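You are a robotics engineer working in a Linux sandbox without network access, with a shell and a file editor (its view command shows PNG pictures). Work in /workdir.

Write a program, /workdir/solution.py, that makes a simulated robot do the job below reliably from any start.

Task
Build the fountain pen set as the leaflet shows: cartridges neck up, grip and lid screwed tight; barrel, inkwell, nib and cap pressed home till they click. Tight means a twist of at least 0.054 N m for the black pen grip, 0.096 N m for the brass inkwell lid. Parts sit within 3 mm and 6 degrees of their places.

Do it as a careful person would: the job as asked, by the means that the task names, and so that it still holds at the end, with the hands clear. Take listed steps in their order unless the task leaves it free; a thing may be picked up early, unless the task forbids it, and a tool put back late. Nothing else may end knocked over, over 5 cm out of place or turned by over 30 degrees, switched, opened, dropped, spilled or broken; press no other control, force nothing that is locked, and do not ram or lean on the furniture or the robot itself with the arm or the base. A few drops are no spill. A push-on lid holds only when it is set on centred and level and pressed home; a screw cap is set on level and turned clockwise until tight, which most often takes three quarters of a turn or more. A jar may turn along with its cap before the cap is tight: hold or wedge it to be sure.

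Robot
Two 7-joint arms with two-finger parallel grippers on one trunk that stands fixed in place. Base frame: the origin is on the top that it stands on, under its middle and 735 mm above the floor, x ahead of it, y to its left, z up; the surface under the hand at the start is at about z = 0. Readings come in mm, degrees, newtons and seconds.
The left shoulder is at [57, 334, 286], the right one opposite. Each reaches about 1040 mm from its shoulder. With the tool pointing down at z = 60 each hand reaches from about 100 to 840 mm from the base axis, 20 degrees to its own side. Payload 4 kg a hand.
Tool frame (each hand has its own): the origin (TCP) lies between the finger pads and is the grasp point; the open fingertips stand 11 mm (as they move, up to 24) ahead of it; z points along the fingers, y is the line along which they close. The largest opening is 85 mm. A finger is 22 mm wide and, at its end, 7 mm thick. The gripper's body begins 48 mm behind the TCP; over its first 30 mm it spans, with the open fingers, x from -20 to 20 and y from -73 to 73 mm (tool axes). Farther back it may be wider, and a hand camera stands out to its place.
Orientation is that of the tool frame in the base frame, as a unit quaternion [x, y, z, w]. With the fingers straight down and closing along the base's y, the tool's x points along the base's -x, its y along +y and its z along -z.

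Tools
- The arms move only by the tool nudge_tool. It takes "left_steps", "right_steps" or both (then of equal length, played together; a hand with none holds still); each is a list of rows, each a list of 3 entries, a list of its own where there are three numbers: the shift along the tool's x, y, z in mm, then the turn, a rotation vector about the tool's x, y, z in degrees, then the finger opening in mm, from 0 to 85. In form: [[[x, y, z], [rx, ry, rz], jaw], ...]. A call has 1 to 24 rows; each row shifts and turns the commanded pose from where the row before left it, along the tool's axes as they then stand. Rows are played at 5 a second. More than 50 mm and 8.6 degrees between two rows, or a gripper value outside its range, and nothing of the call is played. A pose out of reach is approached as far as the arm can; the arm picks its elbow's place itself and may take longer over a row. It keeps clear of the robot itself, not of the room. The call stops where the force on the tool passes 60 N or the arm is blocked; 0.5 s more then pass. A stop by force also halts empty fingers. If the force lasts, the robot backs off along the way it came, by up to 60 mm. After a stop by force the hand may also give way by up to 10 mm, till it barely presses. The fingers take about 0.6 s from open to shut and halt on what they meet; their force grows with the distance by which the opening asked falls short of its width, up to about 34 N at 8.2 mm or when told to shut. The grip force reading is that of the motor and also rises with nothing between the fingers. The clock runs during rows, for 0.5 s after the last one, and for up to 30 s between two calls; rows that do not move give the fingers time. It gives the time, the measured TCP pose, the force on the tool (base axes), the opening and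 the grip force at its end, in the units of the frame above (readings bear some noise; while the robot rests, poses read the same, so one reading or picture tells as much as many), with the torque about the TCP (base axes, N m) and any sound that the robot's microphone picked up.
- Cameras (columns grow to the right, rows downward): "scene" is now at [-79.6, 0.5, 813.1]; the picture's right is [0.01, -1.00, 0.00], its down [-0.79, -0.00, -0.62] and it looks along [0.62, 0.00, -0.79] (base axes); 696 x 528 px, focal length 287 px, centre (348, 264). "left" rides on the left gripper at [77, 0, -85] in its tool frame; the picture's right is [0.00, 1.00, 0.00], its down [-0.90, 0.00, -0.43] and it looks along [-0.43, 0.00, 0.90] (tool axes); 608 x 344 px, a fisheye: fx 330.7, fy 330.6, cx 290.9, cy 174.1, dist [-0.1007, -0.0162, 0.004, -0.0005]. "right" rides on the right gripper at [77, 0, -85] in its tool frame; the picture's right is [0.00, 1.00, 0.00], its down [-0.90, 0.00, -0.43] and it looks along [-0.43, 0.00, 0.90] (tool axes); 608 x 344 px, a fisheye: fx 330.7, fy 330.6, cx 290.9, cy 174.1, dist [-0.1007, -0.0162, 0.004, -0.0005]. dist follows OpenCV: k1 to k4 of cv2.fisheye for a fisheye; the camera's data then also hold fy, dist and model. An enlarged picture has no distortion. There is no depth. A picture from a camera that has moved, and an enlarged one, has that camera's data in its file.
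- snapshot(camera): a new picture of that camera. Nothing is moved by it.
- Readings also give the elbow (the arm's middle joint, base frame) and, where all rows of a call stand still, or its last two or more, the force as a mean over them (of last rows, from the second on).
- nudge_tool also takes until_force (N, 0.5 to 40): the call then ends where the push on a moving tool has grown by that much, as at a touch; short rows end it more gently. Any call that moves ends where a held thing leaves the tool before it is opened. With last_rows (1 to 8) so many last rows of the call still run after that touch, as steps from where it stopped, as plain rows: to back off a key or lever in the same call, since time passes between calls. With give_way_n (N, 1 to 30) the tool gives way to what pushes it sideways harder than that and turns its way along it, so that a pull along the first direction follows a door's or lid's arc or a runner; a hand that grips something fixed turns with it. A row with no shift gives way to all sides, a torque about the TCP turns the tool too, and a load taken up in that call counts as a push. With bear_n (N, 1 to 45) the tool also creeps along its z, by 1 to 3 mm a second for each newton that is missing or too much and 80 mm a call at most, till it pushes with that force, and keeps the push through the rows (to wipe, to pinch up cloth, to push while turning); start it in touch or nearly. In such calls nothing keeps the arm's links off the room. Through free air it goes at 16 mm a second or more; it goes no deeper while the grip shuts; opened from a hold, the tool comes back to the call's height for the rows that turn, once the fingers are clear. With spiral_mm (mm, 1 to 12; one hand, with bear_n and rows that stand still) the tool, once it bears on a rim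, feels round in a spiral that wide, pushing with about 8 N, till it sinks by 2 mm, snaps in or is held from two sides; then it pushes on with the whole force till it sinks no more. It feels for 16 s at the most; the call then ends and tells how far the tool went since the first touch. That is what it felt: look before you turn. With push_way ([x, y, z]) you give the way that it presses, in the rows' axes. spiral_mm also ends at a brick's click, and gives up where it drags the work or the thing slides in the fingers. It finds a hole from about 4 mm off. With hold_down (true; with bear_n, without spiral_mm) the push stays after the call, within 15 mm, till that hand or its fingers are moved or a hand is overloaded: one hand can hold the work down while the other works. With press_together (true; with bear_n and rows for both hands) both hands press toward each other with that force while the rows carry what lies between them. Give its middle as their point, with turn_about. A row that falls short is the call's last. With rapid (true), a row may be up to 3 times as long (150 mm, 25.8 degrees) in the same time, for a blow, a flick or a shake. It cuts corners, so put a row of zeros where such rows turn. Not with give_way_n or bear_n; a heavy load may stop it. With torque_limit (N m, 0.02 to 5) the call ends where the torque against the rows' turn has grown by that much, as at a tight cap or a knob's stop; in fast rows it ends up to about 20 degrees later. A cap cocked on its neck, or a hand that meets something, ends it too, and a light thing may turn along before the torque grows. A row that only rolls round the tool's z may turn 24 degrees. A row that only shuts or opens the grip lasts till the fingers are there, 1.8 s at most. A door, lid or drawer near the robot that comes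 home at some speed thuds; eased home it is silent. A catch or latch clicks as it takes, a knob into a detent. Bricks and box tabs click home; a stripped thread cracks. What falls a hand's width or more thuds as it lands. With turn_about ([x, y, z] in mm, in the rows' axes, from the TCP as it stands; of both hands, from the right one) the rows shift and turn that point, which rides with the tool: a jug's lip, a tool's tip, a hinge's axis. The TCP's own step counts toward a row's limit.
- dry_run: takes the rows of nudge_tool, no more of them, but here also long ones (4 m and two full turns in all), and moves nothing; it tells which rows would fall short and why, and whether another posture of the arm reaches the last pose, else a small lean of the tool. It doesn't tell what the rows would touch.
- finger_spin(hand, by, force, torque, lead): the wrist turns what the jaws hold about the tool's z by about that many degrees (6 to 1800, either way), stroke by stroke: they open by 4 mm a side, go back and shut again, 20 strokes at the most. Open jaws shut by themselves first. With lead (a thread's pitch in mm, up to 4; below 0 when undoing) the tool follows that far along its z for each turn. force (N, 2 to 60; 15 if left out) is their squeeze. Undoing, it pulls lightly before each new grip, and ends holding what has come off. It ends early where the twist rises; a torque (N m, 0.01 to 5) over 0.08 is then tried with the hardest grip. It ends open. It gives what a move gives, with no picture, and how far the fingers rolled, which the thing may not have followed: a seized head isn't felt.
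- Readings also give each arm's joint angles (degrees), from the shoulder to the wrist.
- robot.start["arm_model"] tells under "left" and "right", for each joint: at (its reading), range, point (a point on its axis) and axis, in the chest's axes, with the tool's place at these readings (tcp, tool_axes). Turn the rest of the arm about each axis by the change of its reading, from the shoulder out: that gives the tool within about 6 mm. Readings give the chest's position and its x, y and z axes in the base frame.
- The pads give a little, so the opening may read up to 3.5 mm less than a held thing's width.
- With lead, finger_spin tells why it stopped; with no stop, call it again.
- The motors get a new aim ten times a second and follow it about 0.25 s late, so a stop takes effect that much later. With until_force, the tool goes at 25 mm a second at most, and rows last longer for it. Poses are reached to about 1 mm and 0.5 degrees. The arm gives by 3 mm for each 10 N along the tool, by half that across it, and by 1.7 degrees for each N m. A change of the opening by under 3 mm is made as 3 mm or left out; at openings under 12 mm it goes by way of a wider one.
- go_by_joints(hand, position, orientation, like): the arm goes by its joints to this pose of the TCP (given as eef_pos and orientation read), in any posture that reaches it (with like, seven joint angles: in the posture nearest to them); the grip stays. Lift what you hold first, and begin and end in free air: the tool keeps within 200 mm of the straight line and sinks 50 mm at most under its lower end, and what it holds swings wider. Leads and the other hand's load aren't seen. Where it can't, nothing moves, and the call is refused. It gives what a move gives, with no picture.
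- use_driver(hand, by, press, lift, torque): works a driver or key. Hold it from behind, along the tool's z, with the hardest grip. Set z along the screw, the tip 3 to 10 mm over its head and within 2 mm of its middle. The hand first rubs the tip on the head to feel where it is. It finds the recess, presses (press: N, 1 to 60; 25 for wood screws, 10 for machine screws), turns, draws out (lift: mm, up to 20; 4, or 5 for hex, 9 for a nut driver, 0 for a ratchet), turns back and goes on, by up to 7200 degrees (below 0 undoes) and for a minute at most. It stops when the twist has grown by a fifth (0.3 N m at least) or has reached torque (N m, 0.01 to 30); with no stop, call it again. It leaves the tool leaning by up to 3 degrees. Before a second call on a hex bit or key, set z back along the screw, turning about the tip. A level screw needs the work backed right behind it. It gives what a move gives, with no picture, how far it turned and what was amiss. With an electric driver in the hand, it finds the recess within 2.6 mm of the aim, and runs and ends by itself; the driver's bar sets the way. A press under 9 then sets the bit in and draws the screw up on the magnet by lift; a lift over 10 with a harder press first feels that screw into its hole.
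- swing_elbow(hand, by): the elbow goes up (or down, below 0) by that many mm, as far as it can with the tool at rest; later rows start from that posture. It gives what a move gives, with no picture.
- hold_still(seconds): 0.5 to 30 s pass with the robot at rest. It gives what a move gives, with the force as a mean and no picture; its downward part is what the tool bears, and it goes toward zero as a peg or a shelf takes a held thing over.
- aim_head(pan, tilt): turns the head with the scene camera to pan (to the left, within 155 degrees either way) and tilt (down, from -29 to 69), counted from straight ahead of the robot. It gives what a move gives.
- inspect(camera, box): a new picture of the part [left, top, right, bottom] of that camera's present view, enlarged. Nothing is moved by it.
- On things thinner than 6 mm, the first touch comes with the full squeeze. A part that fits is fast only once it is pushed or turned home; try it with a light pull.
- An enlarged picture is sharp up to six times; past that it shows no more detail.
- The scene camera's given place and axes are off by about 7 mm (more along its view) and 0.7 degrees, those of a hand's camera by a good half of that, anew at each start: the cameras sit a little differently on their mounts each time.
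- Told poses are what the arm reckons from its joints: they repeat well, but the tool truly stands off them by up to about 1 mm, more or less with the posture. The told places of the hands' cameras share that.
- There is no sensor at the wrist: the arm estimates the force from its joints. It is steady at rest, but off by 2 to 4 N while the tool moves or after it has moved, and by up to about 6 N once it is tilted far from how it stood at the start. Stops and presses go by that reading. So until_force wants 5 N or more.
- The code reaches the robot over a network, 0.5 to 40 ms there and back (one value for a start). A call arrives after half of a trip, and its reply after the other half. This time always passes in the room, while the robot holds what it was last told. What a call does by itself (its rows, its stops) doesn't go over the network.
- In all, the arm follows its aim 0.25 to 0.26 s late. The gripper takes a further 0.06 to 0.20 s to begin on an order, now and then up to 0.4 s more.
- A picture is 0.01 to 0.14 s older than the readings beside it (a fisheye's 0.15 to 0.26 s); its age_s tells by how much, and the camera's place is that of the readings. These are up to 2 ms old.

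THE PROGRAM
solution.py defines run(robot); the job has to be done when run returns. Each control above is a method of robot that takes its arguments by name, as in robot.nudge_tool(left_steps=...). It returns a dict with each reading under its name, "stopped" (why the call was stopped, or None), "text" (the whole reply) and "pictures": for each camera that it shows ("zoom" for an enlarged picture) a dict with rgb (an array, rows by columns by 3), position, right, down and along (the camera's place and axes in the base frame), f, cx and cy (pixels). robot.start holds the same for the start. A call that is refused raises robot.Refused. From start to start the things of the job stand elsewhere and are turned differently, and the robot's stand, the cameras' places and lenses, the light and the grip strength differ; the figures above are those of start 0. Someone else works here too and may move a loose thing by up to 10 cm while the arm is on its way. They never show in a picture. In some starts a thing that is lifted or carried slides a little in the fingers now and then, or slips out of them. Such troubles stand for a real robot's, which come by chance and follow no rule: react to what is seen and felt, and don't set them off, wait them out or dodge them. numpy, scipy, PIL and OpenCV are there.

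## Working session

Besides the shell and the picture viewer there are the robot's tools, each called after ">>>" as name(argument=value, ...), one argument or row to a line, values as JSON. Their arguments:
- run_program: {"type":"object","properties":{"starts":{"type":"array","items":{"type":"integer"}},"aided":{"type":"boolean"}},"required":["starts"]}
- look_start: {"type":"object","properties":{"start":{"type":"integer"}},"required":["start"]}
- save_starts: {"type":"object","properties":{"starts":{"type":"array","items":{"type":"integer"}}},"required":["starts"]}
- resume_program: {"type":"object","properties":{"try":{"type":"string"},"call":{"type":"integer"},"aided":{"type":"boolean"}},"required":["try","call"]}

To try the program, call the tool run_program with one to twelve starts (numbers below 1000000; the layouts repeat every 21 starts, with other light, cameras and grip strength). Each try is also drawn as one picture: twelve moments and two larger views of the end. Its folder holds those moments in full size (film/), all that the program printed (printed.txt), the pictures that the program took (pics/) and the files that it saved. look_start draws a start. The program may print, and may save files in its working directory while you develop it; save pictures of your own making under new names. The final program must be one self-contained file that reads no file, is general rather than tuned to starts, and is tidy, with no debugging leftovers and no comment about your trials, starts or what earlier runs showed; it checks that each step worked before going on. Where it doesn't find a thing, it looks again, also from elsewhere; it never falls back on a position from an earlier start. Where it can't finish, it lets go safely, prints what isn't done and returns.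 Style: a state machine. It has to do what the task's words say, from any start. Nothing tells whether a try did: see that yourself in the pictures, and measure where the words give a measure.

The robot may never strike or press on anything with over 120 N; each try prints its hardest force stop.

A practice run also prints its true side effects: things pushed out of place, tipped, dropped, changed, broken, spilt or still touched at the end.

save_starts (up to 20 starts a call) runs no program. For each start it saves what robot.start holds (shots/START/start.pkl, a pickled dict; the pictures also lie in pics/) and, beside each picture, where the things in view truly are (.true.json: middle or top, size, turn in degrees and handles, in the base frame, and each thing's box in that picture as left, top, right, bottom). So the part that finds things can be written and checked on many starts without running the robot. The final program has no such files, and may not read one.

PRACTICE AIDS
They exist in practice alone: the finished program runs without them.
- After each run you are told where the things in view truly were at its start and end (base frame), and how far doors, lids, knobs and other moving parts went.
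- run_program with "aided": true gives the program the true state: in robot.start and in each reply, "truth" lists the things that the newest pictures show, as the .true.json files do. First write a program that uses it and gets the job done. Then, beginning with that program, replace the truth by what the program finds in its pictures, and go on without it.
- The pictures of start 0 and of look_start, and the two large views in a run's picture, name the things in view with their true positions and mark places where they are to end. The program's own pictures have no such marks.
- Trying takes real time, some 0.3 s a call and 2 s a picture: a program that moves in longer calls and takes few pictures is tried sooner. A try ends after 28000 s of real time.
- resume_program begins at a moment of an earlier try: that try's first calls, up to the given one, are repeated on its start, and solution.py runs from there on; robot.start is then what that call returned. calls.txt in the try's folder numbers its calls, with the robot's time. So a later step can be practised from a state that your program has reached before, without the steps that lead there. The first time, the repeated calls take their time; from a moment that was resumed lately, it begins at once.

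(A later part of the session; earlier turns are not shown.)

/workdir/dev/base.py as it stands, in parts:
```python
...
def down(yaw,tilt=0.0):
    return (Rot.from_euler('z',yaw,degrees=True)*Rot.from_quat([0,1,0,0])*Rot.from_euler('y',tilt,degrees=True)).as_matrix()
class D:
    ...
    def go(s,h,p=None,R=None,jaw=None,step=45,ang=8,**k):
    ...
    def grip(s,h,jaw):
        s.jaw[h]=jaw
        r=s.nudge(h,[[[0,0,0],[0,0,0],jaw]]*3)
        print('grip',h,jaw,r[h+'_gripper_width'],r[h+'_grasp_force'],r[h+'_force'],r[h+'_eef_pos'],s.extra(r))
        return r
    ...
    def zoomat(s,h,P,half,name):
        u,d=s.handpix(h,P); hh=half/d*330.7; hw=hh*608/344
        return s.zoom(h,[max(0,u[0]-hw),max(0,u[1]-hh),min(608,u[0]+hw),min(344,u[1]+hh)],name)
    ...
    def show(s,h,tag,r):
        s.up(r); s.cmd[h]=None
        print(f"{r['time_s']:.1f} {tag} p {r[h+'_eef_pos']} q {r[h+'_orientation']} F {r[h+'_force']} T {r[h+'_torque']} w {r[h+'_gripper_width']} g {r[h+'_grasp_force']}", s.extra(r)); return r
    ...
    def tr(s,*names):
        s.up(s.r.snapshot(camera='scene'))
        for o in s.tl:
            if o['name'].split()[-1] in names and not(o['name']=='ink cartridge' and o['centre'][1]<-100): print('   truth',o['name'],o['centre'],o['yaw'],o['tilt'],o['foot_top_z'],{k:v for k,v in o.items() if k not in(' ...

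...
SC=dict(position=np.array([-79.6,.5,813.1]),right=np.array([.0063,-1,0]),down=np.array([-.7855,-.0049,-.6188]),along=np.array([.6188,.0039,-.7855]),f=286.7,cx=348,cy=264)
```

```bash
cd /workdir && ls && cat dev/base.py && cat dev/mk.sh && cat dev/e7.py && tail -5 runs/010_start0/calls.txt
```

```text
dev
pics
runs
shots
solution.py
start0
import numpy as np, cv2, pickle, json, time
from scipy.spatial.transform import Rotation as Rot
from PIL import Image
np.set_printoptions(precision=2,suppress=True,linewidth=200)
def down(yaw,tilt=0.0):
    return (Rot.from_euler('z',yaw,degrees=True)*Rot.from_quat([0,1,0,0])*Rot.from_euler('y',tilt,degrees=True)).as_matrix()
class D:
    def __init__(s,robot):
        s.r=robot; s.last=robot.start; s.jaw={h:85 for h in('left','right')}; s.n=0; s.cmd={}; s.truth={}
        s.up(robot.start)
    def up(s,r):
        if 'left_eef_pos' in r: s.last=r
        if r.get('truth'):
            t=r['truth']
            t=t['things'] if isinstance(t,dict) else t
            s.tl=t
            for o in t: s.truth[o['name'].split()[-1]]=o
        return r
    def pose(s,h):
        return np.array(s.last[h+'_eef_pos']),Rot.from_quat(s.last[h+'_orientation']).as_matrix()
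    def aim(s,h):
        return s.cmd.get(h) or s.pose(h)
    def rows(s,h,p,R,jaw,step=45,ang=8):
        p0,R0=s.aim(h)
        rv=Rot.from_matrix(R0.T@R).as_rotvec()
        n=int(max(1,np.ceil(np.linalg.norm(p-p0)/step),np.ceil(np.degrees(np.linalg.norm(rv))/ang)))
        out=[]
        for i in range(n):
            Ri=R0@Rot.from_rotvec(rv*i/n).as_matrix()
            out.append([(Ri.T@(p-p0)/n).tolist(),np.degrees(rv/n).tolist(),jaw])
        return out
    def nudge(s,h,rows,**k):
        for i in range(0,len(rows),24):
            r=s.up(s.r.nudge_tool(**{h+'_steps':rows[i:i+24]},**k))
            if r['stopped']: break
        return r
    def go(s,h,p=None,R=None,jaw=None,step=45,ang=8,**k):
        p0,R0=s.aim(h)
        p=p0 if p is None else np.array(p,float); R=R0 if R is None else R
        if jaw is not None: s.jaw[h]=jaw
        r=s.nudge(h,s.rows(h,p,R,s.jaw[h],step,ang),**k)
        p1,R1=s.pose(h)
        s.cmd[h]=None
        if k or r['stopped'] or np.linalg.norm(p1-p)>2: print(f"{r['time_s']:.1f} go {h} {p} err {p1-p} {np.degrees(Rot.from_matrix(R1@R.T).as_rotvec())} F {r[h+'_force']} T {r[h+'_torque']} w {r[h+'_gripper_width']} g {r[h+'_grasp_force']}", s.extra(r))
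        return r
    def extra(s,r):
        keep=[l for l in r['text'].split('\n') if not l.startswith(('time_s','left_','right_','chest','head','left joints','right joints','truth'))]
        return ' | '.join(keep).replace('; the commanded pose now lies on the row\'s line, as far along as the tool got','').replace('the force on the tool changed by as much as was asked','UF')
    def fine(s,h,p,R,jaw=None):
        s.go(h,p,R,jaw)
        for i in range(3):
            p1,R1=s.pose(h)
            if np.linalg.norm(p1-p)<0.25 and np.degrees(Rot.from_matrix(R1@R.T).magnitude())<0.2: break
            s.go(h,p,R)
    def grip(s,h,jaw):
        s.jaw[h]=jaw
        r=s.nudge(h,[[[0,0,0],[0,0,0],jaw]]*3)
        print('grip',h,jaw,r[h+'_gripper_width'],r[h+'_grasp_force'],r[h+'_force'],r[h+'_eef_pos'],s.extra(r))
        return r
    def keep(s,pic,name,cam):
        d=dict(pic); d['reading']={k:v for k,v in s.last.items() if k not in('pictures','text')}; d['cam']=cam; d['truth']=getattr(s,'tl',None)
        pickle.dump(d,open(name+'.pkl','wb')); Image.fromarray(pic['rgb']).save(name+'.png'); return pic
    def snap(s,cam,name):
        r=s.up(s.r.snapshot(camera=cam)); return s.keep(r['pictures'][cam],name,cam)
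    def zoom(s,cam,box,name):
        time.sleep(0.6)
        r=s.up(s.r.inspect(camera=cam,box=[int(b) for b in box])); return s.keep(r['pictures']['zoom'],name,cam)
    def handpix(s,h,P):
        p,R=s.pose(h); q=R.T@(np.array(P,float)-p)-[77,0,-85]
        c=np.array([[0,1,0],[-.903,0,-.43],[-.43,0,.903]])@q
        r=np.hypot(c[0],c[1]); t=np.arctan2(r,c[2]); td=t*(1-.1007*t**2-.0162*t**4+.004*t**6-.0005*t**8)
        return np.array([290.9,174.1])+330.7*td*c[:2]/max(r,1e-9), np.linalg.norm(q)
    def zoomat(s,h,P,half,name):
        u,d=s.handpix(h,P); hh=half/d*330.7; hw=hh*608/344
        return s.zoom(h,[max(0,u[0]-hw),max(0,u[1]-hh),min(608,u[0]+hw),min(344,u[1]+hh)],name)
    def zoomscene(s,P,half,name):
        c=s.sc; q=np.array(P,float)-c['position']; z=q@c['along']
        u=np.array([c['cx']+c['f']*(q@c['right'])/z,c['cy']+c['f']*(q@c['down'])/z]); hh=half/z*c['f']; hw=hh*696/528
        return s.zoom('scene',[u[0]-hw,u[1]-hh,u[0]+hw,u[1]+hh],name)
    def show(s,h,tag,r):
        s.up(r); s.cmd[h]=None
        print(f"{r['time_s']:.1f} {tag} p {r[h+'_eef_pos']} q {r[h+'_orientation']} F {r[h+'_force']} T {r[h+'_torque']} w {r[h+'_gripper_width']} g {r[h+'_grasp_force']}", s.extra(r)); return r
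    def still(s,h,n=1): return [[[0,0,0],[0,0,0],s.jaw[h]]]*n
    def tr(s,*names):
        s.up(s.r.snapshot(camera='scene'))
        for o in s.tl:
            if o['name'].split()[-1] in names and not(o['name']=='ink cartridge' and o['centre'][1]<-100): print('   truth',o['name'],o['centre'],o['yaw'],o['tilt'],o['foot_top_z'],{k:v for k,v in o.items() if k not in('name','centre','yaw','tilt','foot_top_z','size','box')})

def rx(a): return Rot.from_euler('x',a,degrees=True).as_matrix()
def turn(d,h,p,y0,y1):
    n=int(abs(y1-y0)//100+1); p0=d.aim(h)[0]
    for i in range(1,n+1): d.go(h,p0+(np.array(p)-p0)*i/n,down(y0+(y1-y0)*i/n))
SC=dict(position=np.array([-79.6,.5,813.1]),right=np.array([.0063,-1,0]),down=np.array([-.7855,-.0049,-.6188]),along=np.array([.6188,.0039,-.7855]),f=286.7,cx=348,cy=264)
#!/bin/bash
cat /workdir/dev/base.py "$@" > /workdir/solution.py
def run(robot):
    d=D(robot); d.sc=SC; d.jaw['left']=0; d.jaw['right']=28
    d.go('left',[330,200,300],down(270)); turn(d,'left',[330,420,300],270,90)
    h='right'
    d.go(h,[330,-20,260],down(-90),jaw=0); d.go(h,[243.5,188,200],down(-60)); d.go(h,[243.5,188,186])
    for i in range(7):
        d.go(h,d.pose(h)[0]*[0,0,1]+[243.5,188,-10],step=2,until_force=12); d.tr('cartridge')
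        if d.last['stopped'] and d.pose(h)[0][2]<133: break
    d.go(h,[243.5,188,160]); d.zoomat(h,[243.5,188,104],12,'c0'); d.tr('cartridge','stand')
    d.go(h,[243.5,188,250]); d.go(h,[330,-300,280],down(-60))
    h='left'
    R=down(90)@Rot.from_euler('y',4,degrees=True).as_matrix()
    d.go(h,[243.5,188,200],R); d.tr('grip')
    if d.truth['grip']['tilt']>4:
        R=down(90)@Rot.from_euler('y',-4,degrees=True).as_matrix(); d.go(h,[243.5,188,200],R); d.tr('grip'); print('neg')
    c=np.array(d.truth['grip']['centre']); d.go(h,d.pose(h)[0]+[243.5,188,127]-c,R); d.tr('grip'); d.zoomat(h,[243.5,188,106],12,'c1')
    d.zoomscene([243.5,188,115],40,'c2')
    d.go(h,d.pose(h)[0]+[0,0,-14],step=2,until_force=6); d.tr('grip'); d.zoomat(h,[243.5,188,106],12,'c3')
101 130.4 s inspect
102 131.3 s inspect
103 133.6 s nudge_tool
104 133.6 s snapshot
105 134.2 s inspect
```

```bash
cd /workdir && cat dev/fit0.py && cat dev/cal5.py && cat dev/mont.py && ls dev runs
```

```text
import numpy as np, cv2, pickle
from scipy.spatial.transform import Rotation as Rot
from scipy.optimize import least_squares
np.set_printoptions(precision=3,suppress=True,linewidth=200)
CAM=np.array([77.,0,-85])
class V:
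    def __init__(s,f):
        d=pickle.load(open(f,'rb')); s.d=d; s.rgb=d['rgb']; s.pos0=np.array(d['position']); A=np.array([d['right'],d['down'],d['along']])
        u,_,vt=np.linalg.svd(A); s.A0=u@vt; s.f=d['f']; s.c=np.array([d['cx']-.5,d['cy']-.5]); s.set(np.zeros(6))
        s.img=cv2.GaussianBlur(np.sqrt(s.rgb.astype(np.float32)),(0,0),0.8)
    def set(s,m):
        s.A=Rot.from_rotvec(np.radians(m[3:])).as_matrix().T@s.A0; s.pos=s.pos0+s.A0.T@m[:3]
    def proj(s,P):
        c=(P-s.pos)@s.A.T; return s.f*c[...,:2]/c[...,2:]+s.c
    def ray(s,uv):
        uv=np.asarray(uv,float); return np.concatenate([(uv-s.c)/s.f,np.ones(uv.shape[:-1]+(1,))],-1)@s.A
    def atz(s,uv,z):
        r=s.ray(uv); return s.pos+r*((z-s.pos[2])/r[...,2:])
    def edges(s,P,T,reach):
        uv=s.proj(P); t=s.proj(P+0.01*T)-uv; n=np.c_[t[:,1],-t[:,0]]; n/=np.linalg.norm(n,axis=1)[:,None]
        k=np.arange(-reach-1,reach+1.01,.5); g=(uv[:,None]+n[:,None]*k[None,:,None]).astype(np.float32)
        pr=cv2.remap(s.img,g[...,0],g[...,1],cv2.INTER_CUBIC,borderMode=cv2.BORDER_REPLICATE)
        m=np.linalg.norm(pr[:,2:]-pr[:,:-2],axis=2); k=k[1:-1]
        i=np.argmax((m*np.exp(-.5*(k/reach)**2))[:,1:-1],1)+1; r=np.arange(len(i)); a,b,c=m[r,i-1],m[r,i],m[r,i+1]
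        ok=(b>=a)&(b>=c)&(uv.min(1)>4)&(uv[:,0]<s.rgb.shape[1]-4)&(uv[:,1]<s.rgb.shape[0]-4)
        o=k[i]+.25*(a-c)/np.minimum(a-2*b+c,-1e-6)*ok
        return uv+n*o[:,None],n,np.where(ok,np.minimum(b/0.5,1),0)
    def draw(s,P,k=2):
        im=cv2.resize(s.rgb,None,fx=k,fy=k,interpolation=cv2.INTER_CUBIC)
        for u in s.proj(P): cv2.circle(im,tuple(np.round((u+.5)*k-.5).astype(int).tolist()),1,(255,0,255),-1)
        return im
def circ(c,r,n=24):
    a=np.arange(n)*2*np.pi/n; return np.array(c)+r*np.c_[np.cos(a),np.sin(a),0*a],np.c_[-np.sin(a),np.cos(a),0*a]
def seg(a,b,n=8):
    a,b=np.array(a,float),np.array(b,float); t=(np.arange(n)+1)/(n+1); return a+t[:,None]*(b-a),np.tile((b-a)/np.linalg.norm(b-a),(n,1))
def poly(pts,n=8): return cat([seg(pts[i],pts[(i+1)%len(pts)],n) for i in range(len(pts))])
def cat(l): return np.vstack([a for a,b in l]),np.vstack([b for a,b in l])
def place(m,p,yaw):
    R=Rot.from_euler('z',yaw,degrees=True).as_matrix(); return m[0]@R.T+p,m[1]@R.T
import sys; sys.path.insert(0,'/workdir/dev')
from fit0 import *
from PIL import Image
a=np.radians(25.5); A=np.array([[0,1,0],[-np.cos(a),0,-np.sin(a)],[-np.sin(a),0,np.cos(a)]])
m=np.array([0,-1.75,0.1,0.5,0.056,-0.28])
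def tv(f,m):
    v=V(f); v.A0=A; v.pos0=np.array([76.8,0,-84.4]); v.set(m); v.img=cv2.GaussianBlur(v.rgb.astype(np.float32)/12,(0,0),.8); return v
def pad(w,zt,xc,yc,hw,Lp,tipz,th,lay):
    l=[]
    for s in(1,-1):
        y=yc+s*w/2
        l+=[seg([xc+hw-1.5,y+s*1,zt-tipz],[xc+hw-1.5,y+s*6.5,zt-tipz],5),seg([xc+7,y,zt],[xc-7,y,zt],8),seg([xc-hw,y,zt-5],[xc-hw,y,zt-Lp+1],14),seg([xc-hw,y,zt-Lp],[xc-hw,y+s*2.5,zt-Lp],3),
            seg([xc+hw,y+s*2,zt-Lp],[xc+hw,y+s*6,zt-Lp],4),seg([xc+hw,y+s*lay,zt-5],[xc+hw,y+s*lay,zt-Lp+1],10),seg([xc+hw,y+s*th,zt-3],[xc+hw,y+s*th,zt-Lp+8],10)]
    return cat(l)
vs=[tv(f'/workdir/runs/006_start0/f{j}.pkl',m) for j in(85,60,40,20)]
for v in vs: print(v.d['reading']['left_gripper_width'])
x=np.array([85,60,40.5,20,11,18.5,22,24, 0,0,11,37.5,.5,7.6,1.2])
def M(x,k): return pad(x[k],x[4+k],*x[8:])
for reach in(8,6,4,3,2,2):
    obs=[v.edges(*M(x,k),reach) for k,v in enumerate(vs)]
    def res(x): return np.concatenate([obs[k][2]*((v.proj(M(x,k)[0])-obs[k][0])*obs[k][1]).sum(1) for k,v in enumerate(vs)])
    s=least_squares(res,x,loss='cauchy',f_scale=reach/6); x=s.x; print(x,np.median(np.abs(s.fun)))
v=vs[0]
for uv in [(174.5,555.5),(237,555.5),(301,574),(369,555.5),(434,555.5),(169,579)]:
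    r=v.ray(uv); print(uv,v.pos+r*(-48-v.pos[2])/r[2])
Image.fromarray(np.hstack([vs[k].draw(M(x,k)[0],1.5)[300:] for k in(0,2)])).save('/tmp/a.png')
import sys
from PIL import Image
cols=int(sys.argv[1]); ims=[Image.open(f).convert('RGB') for f in sys.argv[2:]]
w=max(i.width for i in ims); h=max(i.height for i in ims)
m=Image.new('RGB',(w*cols,h*((len(ims)+cols-1)//cols)))
for k,i in enumerate(ims): m.paste(i,((k%cols)*w,(k//cols)*h))
if m.width>1900: m=m.resize((1900,int(m.height*1900/m.width)),Image.LANCZOS)
m.save('/tmp/a.png')
dev:
base.py
cal1.py
cal2.py
cal3.py
cal4.py
cal5.py
e1.py
e2.py
e3.py
e4.py
e5.py
e6.py
e7.py
fit0.py
mk.sh
mont.py

runs:
002_start0
003_start0
004_start0
005_start0
006_start0
007_start0
008_start0
009_start0
010_start0
```

View /workdir/start0/pics/000_scene.png

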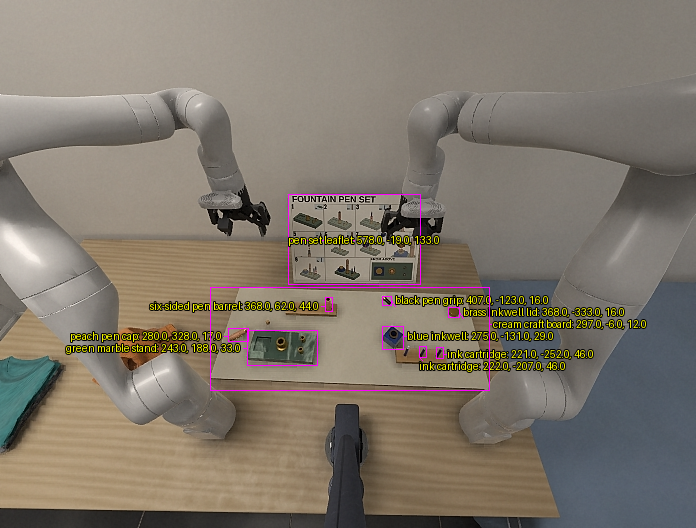

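```bash
cd /workdir && ls runs/00[2-5]_start0 runs/010_start0 runs/002_start0/pics pics | head -100; cat runs/010_start0/printed.txt | tail -40
```

```text
pics:

runs/002_start0:
b1_zoom.png
b2_zoom.png
b3_zoom.png
calls.txt
film
film.png
leaf1_zoom.png
leaf2_zoom.png
leaf3_zoom.png
leaf4_zoom.png
leaf_zoom.png
pics
printed.txt
solution.py

runs/002_start0/pics:
000_left.json
000_left.png
000_right.json
000_right.png
000_scene.json
000_scene.png
002_zoom.json
002_zoom.png
003_zoom.json
003_zoom.png
004_zoom.json
004_zoom.png
005_zoom.json
005_zoom.png
006_zoom.json
006_zoom.png
007_zoom.json
007_zoom.png
008_zoom.json
008_zoom.png
009_zoom.json
009_zoom.png

runs/003_start0:
c0.pkl
c0.png
c1.pkl
c1.png
calls.txt
film
film.png
g0.pkl
g0.png
hand1.pkl
hand1.png
hand2.pkl
hand2.png
i0.pkl
i0.png
k0.pkl
k0.png
k1.pkl
k1.png
l0.pkl
l0.png
pics
printed.txt
r0.pkl
r0.png
r1.pkl
r1.png
r2.pkl
r2.png
s0.pkl
s0.png
s1.pkl
s1.png
s2.pkl
s2.png
s3.pkl
s3.png
s4.pkl
s4.png
s5.pkl
s5.png
s6.pkl
s6.png
s7.pkl
s7.png
solution.py

runs/004_start0:
calls.txt
film
film.png
pics
printed.txt
solution.py

runs/005_start0:
calls.txt
110.0 go right [243.5 188.  176.1] err [0.1 0.6 4.2] [ 0.26 -0.02 -0.1 ] F [0.0, -1.1, 6.8] T [0.1, 0.11, -0.04] w 0.0 g 23.8 
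   truth ink cartridge [244.0, 188.0, 120.0] -91.0 0 [84.0, 157.0] {}
111.8 go right [243.5 188.  170.3] err [-0.2  0.8  0.9] [ 0.04 -0.16 -0.  ] F [-0.5, -0.2, 9.3] T [-0.02, -0.03, -0.04] w 0.0 g 23.5 
   truth ink cartridge [244.0, 188.0, 111.0] -91.0 0 [75.0, 148.0] {}
113.5 go right [243.5 188.  161.2] err [ 0.2  0.3 -0.2] [ 0.26 -0.02  0.1 ] F [-0.1, -1.8, 9.1] T [0.13, 0.07, -0.05] w 0.0 g 24.4 
   truth ink cartridge [244.0, 188.0, 101.0] -91.0 1 [65.0, 138.0] {}
115.2 go right [243.5 188.  151. ] err [ 0.2 -0.1  0. ] [0. 0. 0.] F [0.5, -2.0, 8.7] T [0.24, 0.1, 0.01] w 0.0 g 23.9 
   truth ink cartridge [244.0, 188.0, 91.0] -91.0 0 [55.0, 128.0] {}
117.0 go right [243.5 188.  141. ] err [ 0.  -0.3 -0.8] [-0.1   0.06  0.  ] F [0.1, -0.6, 7.5] T [0.19, 0.06, 0.0] w 0.0 g 24.5 
   truth ink cartridge [244.0, 188.0, 80.0] -91.0 1 [44.0, 117.0] {}
119.0 go right [243.5 188.  130.2] err [-0.1 -0.4  7.1] [-0.11 -0.2  -0.  ] F [0.9, 0.1, 2.5] T [-0.01, 0.07, -0.13] w 0.0 g 23.9 stopped in row 6 (right hand): UF
   truth ink cartridge [244.0, 188.0, 77.0] -91.0 0 [41.0, 114.0] {}
120.7 go right [243.5 188.  127.3] err [-0.2 -1.2 10. ] [ 0.26 -0.01 -0.1 ] F [1.0, 0.7, 2.7] T [-0.01, 0.15, -0.17] w 0.0 g 24.0 stopped in row 6 (right hand): UF
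   truth ink cartridge [244.0, 188.0, 77.0] -91.0 0 [41.0, 114.0] {}
   truth green marble stand [243.0, 188.0, 33.0] -93.0 0 [9.0, 57.0] {}
   truth ink cartridge [244.0, 188.0, 77.0] -91.0 0 [41.0, 114.0] {}
   truth black pen grip [242.0, 183.0, 167.0] 91.0 0 [149.0, 184.0] {}
   truth black pen grip [245.0, 188.0, 126.0] 91.0 1 [108.0, 144.0] {}
133.6 go left [244.8 193.  145.9] err [-0.3  0.   2.3] [0. 0. 0.] F [-1.0, -0.6, 1.9] T [-0.04, -0.12, -0.01] w 11.7 g 33.7 stopped in row 7 (left hand): UF
   truth black pen grip [244.0, 188.0, 114.0] 91.0 0 [97.0, 132.0] {}
```

```bash
cd /workdir && python dev/mont.py 2 runs/002_start0/leaf1_zoom.png runs/002_start0/leaf2_zoom.png runs/002_start0/leaf3_zoom.png runs/002_start0/leaf4_zoom.png
```

```text
(no output)
```

View /tmp/a.png

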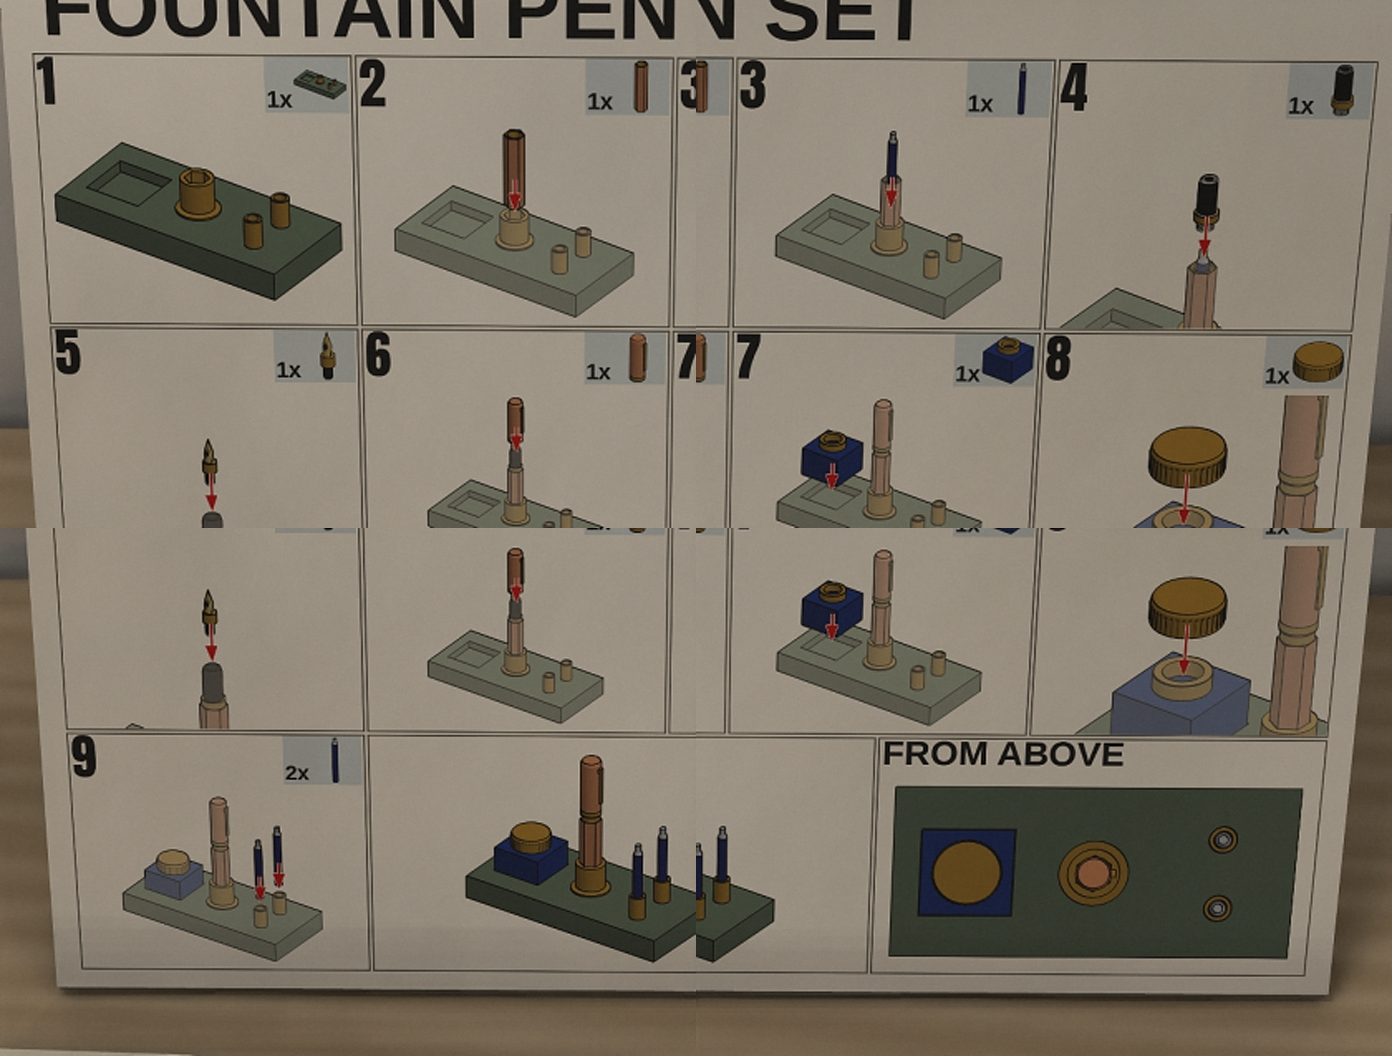

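```bash
cd /workdir && cat > dev/e8.py <<'E'
def run(robot):
    d=D(robot); d.sc=SC; d.jaw['left']=0; d.jaw['right']=0
    h='left'
    d.grip(h,24); d.tr('grip','barrel','stand')
    d.go(h,[243.5,188,160],down(90)); d.zoomat(h,[243.5,188,112],25,'a0')
    d.go(h,[243.5,188,137],down(90))
    for i in range(4):
        r=robot.finger_spin(hand=h,by=360,force=15,torque=0.07,lead=1.0); d.show(h,'spin',r); print(r['text']); d.tr('grip','barrel','stand')
        if i==0: d.zoomat(h,[243.5,188,106],15,'a1')
    d.zoomat(h,[243.5,188,106],15,'a2')
E
dev/mk.sh dev/e8.py
```

```text
(no output)
```

>>> resume_program(
  try="010_start0",
  call=105,
  aided=true,
)

```text
start 0: the program ran to its end; ended at 241 s after 15 calls; force stops 0; side effects: none; picture: runs/011_start0/film.png
truly, at the start (base frame, mm): green marble stand middle [243.0, 188.0, 33.0], turned -93.0 degrees; ink cartridge middle [223.0, -162.0, 46.0], turned -91.0 degrees; ink cartridge middle [222.0, -207.0, 46.0], turned -91.0 degrees; ink cartridge middle [221.0, -252.0, 46.0], turned -91.0 degrees; six-sided pen barrel middle [368.0, 62.0, 44.0], turned -91.0 degrees; black pen grip middle [407.0, -123.0, 16.0], turned -137.0 degrees; gold pen nib middle [371.0, 172.0, 30.0], turned -91.0 degrees; peach pen cap middle [280.0, 328.0, 17.0], turned -146.0 degrees; blue inkwell middle [275.0, -131.0, 29.0], turned 139.0 degrees; brass inkwell lid middle [368.0, -333.0, 16.0], turned -166.0 degrees; pen set leaflet middle [578.0, -19.0, 133.0], turned -90.0 degrees; cream craft board middle [297.0, -6.0, 12.0], turned -91.0 degrees
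truly, at the end (base frame, mm): green marble stand middle [244.0, 188.0, 33.0], turned -93.0 degrees; ink cartridge middle [222.0, -207.0, 46.0], turned -91.0 degrees; ink cartridge middle [221.0, -252.0, 46.0], turned -91.0 degrees; six-sided pen barrel middle [244.0, 188.0, 66.0], turned -92.0 degrees; black pen grip middle [245.0, 188.0, 112.0], turned 96.0 degrees; peach pen cap middle [275.0, 325.0, 17.0], turned -146.0 degrees; blue inkwell middle [275.0, -131.0, 29.0], turned 139.0 degrees; brass inkwell lid middle [368.0, -333.0, 16.0], turned -166.0 degrees; cream craft board middle [297.0, -6.0, 12.0], turned -91.0 degrees; pen set leaflet middle [578.0, -19.0, 133.0], turned -90.0 degrees; orange t-shirt middle [211.0, 587.0, 38.0], its own corners (two of the hem, then the upper outer ends) [[138.0, 587.0, 1.0], [210.0, 601.0, 1.0], [264.0, 494.0, 1.0], [162.0, 672.0, 1.0]], the middle of its top edge [290.0, 578.0, 7.0], 19% lying open
rist rose to the torque asked for
time_s: 228.9
left_eef_pos: [245.4, 188.4, 135.7]
left_orientation: [0.197, 0.98, -0.001, -0.005]
left_force: [0.5, 0.1, -0.3]
left_mean force: [0.46, 0.2, -0.33]
left_torque: [-0.08, 0.14, -0.1]
left_gripper_width: 18.7
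left_grasp_force: 0.1
left_joint angles: [-23.7, 44.1, -93.9, 135.8, 51.7, 61.1, 99.2]
left_elbow: [318.9, 457.0, 592.2]
right_eef_pos: [329.2, -300.5, 280.6]
right_orientation: [0.502, 0.865, 0.0, 0.002]
right_force: [-1.8, -2.0, 0.9]
right_mean force: [-1.82, -1.97, 0.88]
right_torque: [0.28, -0.27, -0.1]
right_gripper_width: 0.0
right_grasp_force: 25.1
right_joint angles: [-35.0, -2.7, -38.7, 113.7, -1.7, 68.3, 116.7]
right_elbow: [37.0, -322.0, 705.9]
chest position: [-0.0, 0.0, 285.8]
chest axes: [[1.0, 0.0, 0.0], [0.0, 1.0, 0.0], [0.0, 0.0, 1.0]]
head pan, tilt: [0.4, 51.8]
fingers rolled: 323.0
strokes: 4
stopped: the twist at the wrist rose to the torque asked for
   truth green marble stand [244.0, 188.0, 33.0] -93.0 0 [9.0, 57.0] {}
   truth six-sided pen barrel [244.0, 188.0, 66.0] -91.0 1 [31.0, 101.0] {}
   truth black pen grip [245.0, 188.0, 112.0] 98.0 1 [94.0, 129.0] {}
239.9 spin p [245.3, 188.2, 135.6] q [0.207, 0.978, -0.001, -0.006] F [-0.3, 1.0, -0.5] T [-0.24, -0.04, -0.08] w 18.7 g 0.0 fingers rolled: 0.0 | strokes: 2 | stopped: the twist at the wrist rose to the torque asked for
time_s: 239.9
left_eef_pos: [245.3, 188.2, 135.6]
left_orientation: [0.207, 0.978, -0.001, -0.006]
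left_force: [-0.3, 1.0, -0.5]
left_mean force: [-0.38, 0.9, -0.46]
left_torque: [-0.24, -0.04, -0.08]
left_gripper_width: 18.7
left_grasp_force: 0.0
left_joint angles: [-23.7, 44.5, -94.1, 135.8, 51.9, 61.3, 100.2]
left_elbow: [321.0, 458.1, 591.1]
right_eef_pos: [329.2, -300.5, 280.6]
right_orientation: [0.502, 0.865, 0.0, 0.002]
right_force: [-1.8, -1.9, 1.0]
right_mean force: [-1.81, -1.85, 0.93]
right_torque: [0.27, -0.27, -0.12]
right_gripper_width: 0.0
right_grasp_force: 25.4
right_joint angles: [-35.0, -2.7, -38.7, 113.7, -1.7, 68.3, 116.7]
right_elbow: [37.0, -322.0, 705.9]
chest position: [-0.0, 0.0, 285.8]
chest axes: [[1.0, 0.0, 0.0], [0.0, 1.0, 0.0], [0.0, 0.0, 1.0]]
head pan, tilt: [0.4, 51.8]
fingers rolled: 0.0
strokes: 2
stopped: the twist at the wrist rose to the torque asked for
   truth green marble stand [244.0, 188.0, 33.0] -93.0 0 [9.0, 57.0] {}
   truth six-sided pen barrel [244.0, 188.0, 66.0] -92.0 1 [31.0, 101.0] {}
   truth black pen grip [245.0, 188.0, 112.0] 96.0 1 [94.0, 129.0] {}
```

```bash
cd /workdir && grep -v -E "^(left_|right_|chest|head|time_s)" runs/011_start0/printed.txt; python dev/mont.py 3 runs/011_start0/a0.png runs/011_start0/a1.png runs/011_start0/a2.png
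```

```text
grip left 24 23.5 0.1 [-0.8, -0.6, 1.2] [244.4, 192.8, 148.3] 
   truth green marble stand [244.0, 188.0, 33.0] -93.0 0 [9.0, 57.0] {}
   truth six-sided pen barrel [244.0, 188.0, 66.0] -93.0 0 [31.0, 101.0] {}
   truth black pen grip [244.0, 188.0, 114.0] 91.0 0 [97.0, 132.0] {}
160.0 spin p [245.1, 188.1, 136.1] q [0.707, 0.707, -0.004, -0.006] F [-0.5, 0.0, 1.7] T [-0.08, -0.16, 0.0] w 19.1 g 0.1 fingers rolled: 360.0 | strokes: 3
fingers rolled: 360.0
strokes: 3
   truth green marble stand [244.0, 188.0, 33.0] -93.0 0 [9.0, 57.0] {}
   truth six-sided pen barrel [244.0, 188.0, 66.0] -93.0 1 [31.0, 101.0] {}
   truth black pen grip [245.0, 188.0, 114.0] 91.0 1 [96.0, 131.0] {}
191.7 spin p [245.4, 187.9, 136.0] q [0.711, 0.703, -0.004, -0.007] F [-0.6, 0.5, 1.0] T [-0.11, -0.05, -0.27] w 18.7 g 0.0 fingers rolled: 360.0 | strokes: 3
fingers rolled: 360.0
strokes: 3
   truth green marble stand [244.0, 188.0, 33.0] -93.0 0 [9.0, 57.0] {}
   truth six-sided pen barrel [244.0, 188.0, 66.0] -93.0 1 [31.0, 101.0] {}
   truth black pen grip [245.0, 188.0, 113.0] 90.0 1 [95.0, 130.0] {}
228.9 spin p [245.4, 188.4, 135.7] q [0.197, 0.98, -0.001, -0.005] F [0.5, 0.1, -0.3] T [-0.08, 0.14, -0.1] w 18.7 g 0.1 fingers rolled: 323.0 | strokes: 4 | stopped: the twist at the wrist rose to the torque asked for
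fingers rolled: 323.0
strokes: 4
stopped: the twist at the wrist rose to the torque asked for
   truth green marble stand [244.0, 188.0, 33.0] -93.0 0 [9.0, 57.0] {}
   truth six-sided pen barrel [244.0, 188.0, 66.0] -91.0 1 [31.0, 101.0] {}
   truth black pen grip [245.0, 188.0, 112.0] 98.0 1 [94.0, 129.0] {}
239.9 spin p [245.3, 188.2, 135.6] q [0.207, 0.978, -0.001, -0.006] F [-0.3, 1.0, -0.5] T [-0.24, -0.04, -0.08] w 18.7 g 0.0 fingers rolled: 0.0 | strokes: 2 | stopped: the twist at the wrist rose to the torque asked for
fingers rolled: 0.0
strokes: 2
stopped: the twist at the wrist rose to the torque asked for
   truth green marble stand [244.0, 188.0, 33.0] -93.0 0 [9.0, 57.0] {}
   truth six-sided pen barrel [244.0, 188.0, 66.0] -92.0 1 [31.0, 101.0] {}
   truth black pen grip [245.0, 188.0, 112.0] 96.0 1 [94.0, 129.0] {}
```

View /tmp/a.png

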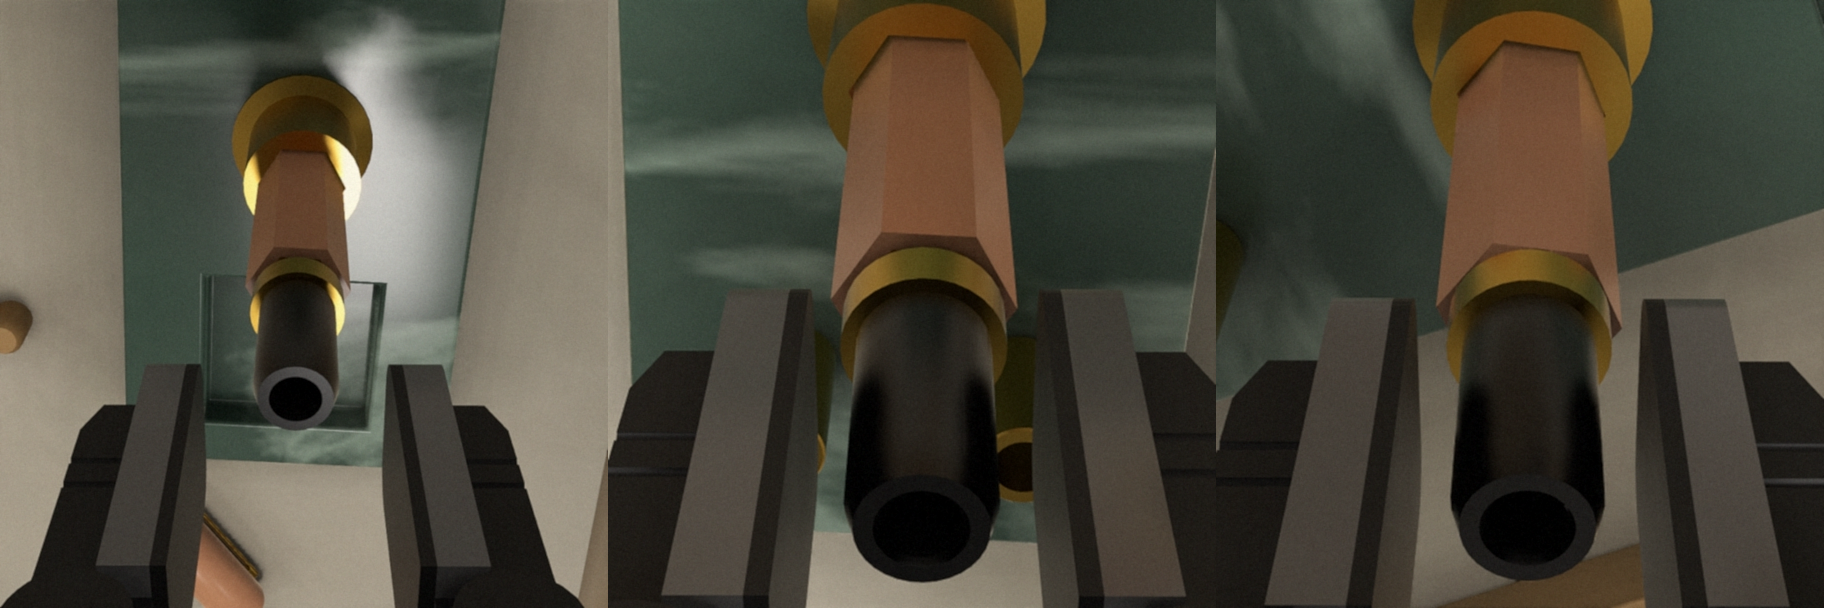

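```bash
cd /workdir && tail -3 runs/011_start0/calls.txt
cat > dev/e9.py <<'E'
def run(robot):
    d=D(robot); d.sc=SC; d.jaw['left']=19; d.jaw['right']=0
    h='left'
    for t in (0.08,0.1,0.13,0.17,0.22,0.3,0.5):
        r=robot.finger_spin(hand=h,by=90,force=15,torque=t,lead=1.0); d.show(h,'spin %s'%t,r); print({k:v for k,v in r.items() if not k.startswith(('left','right','chest','head','text','truth','pictures'))}); d.tr('grip','barrel','stand')
E
dev/mk.sh dev/e9.py
```

```text
118 239.9 s finger_spin
119 239.9 s snapshot
120 240.6 s inspect
```

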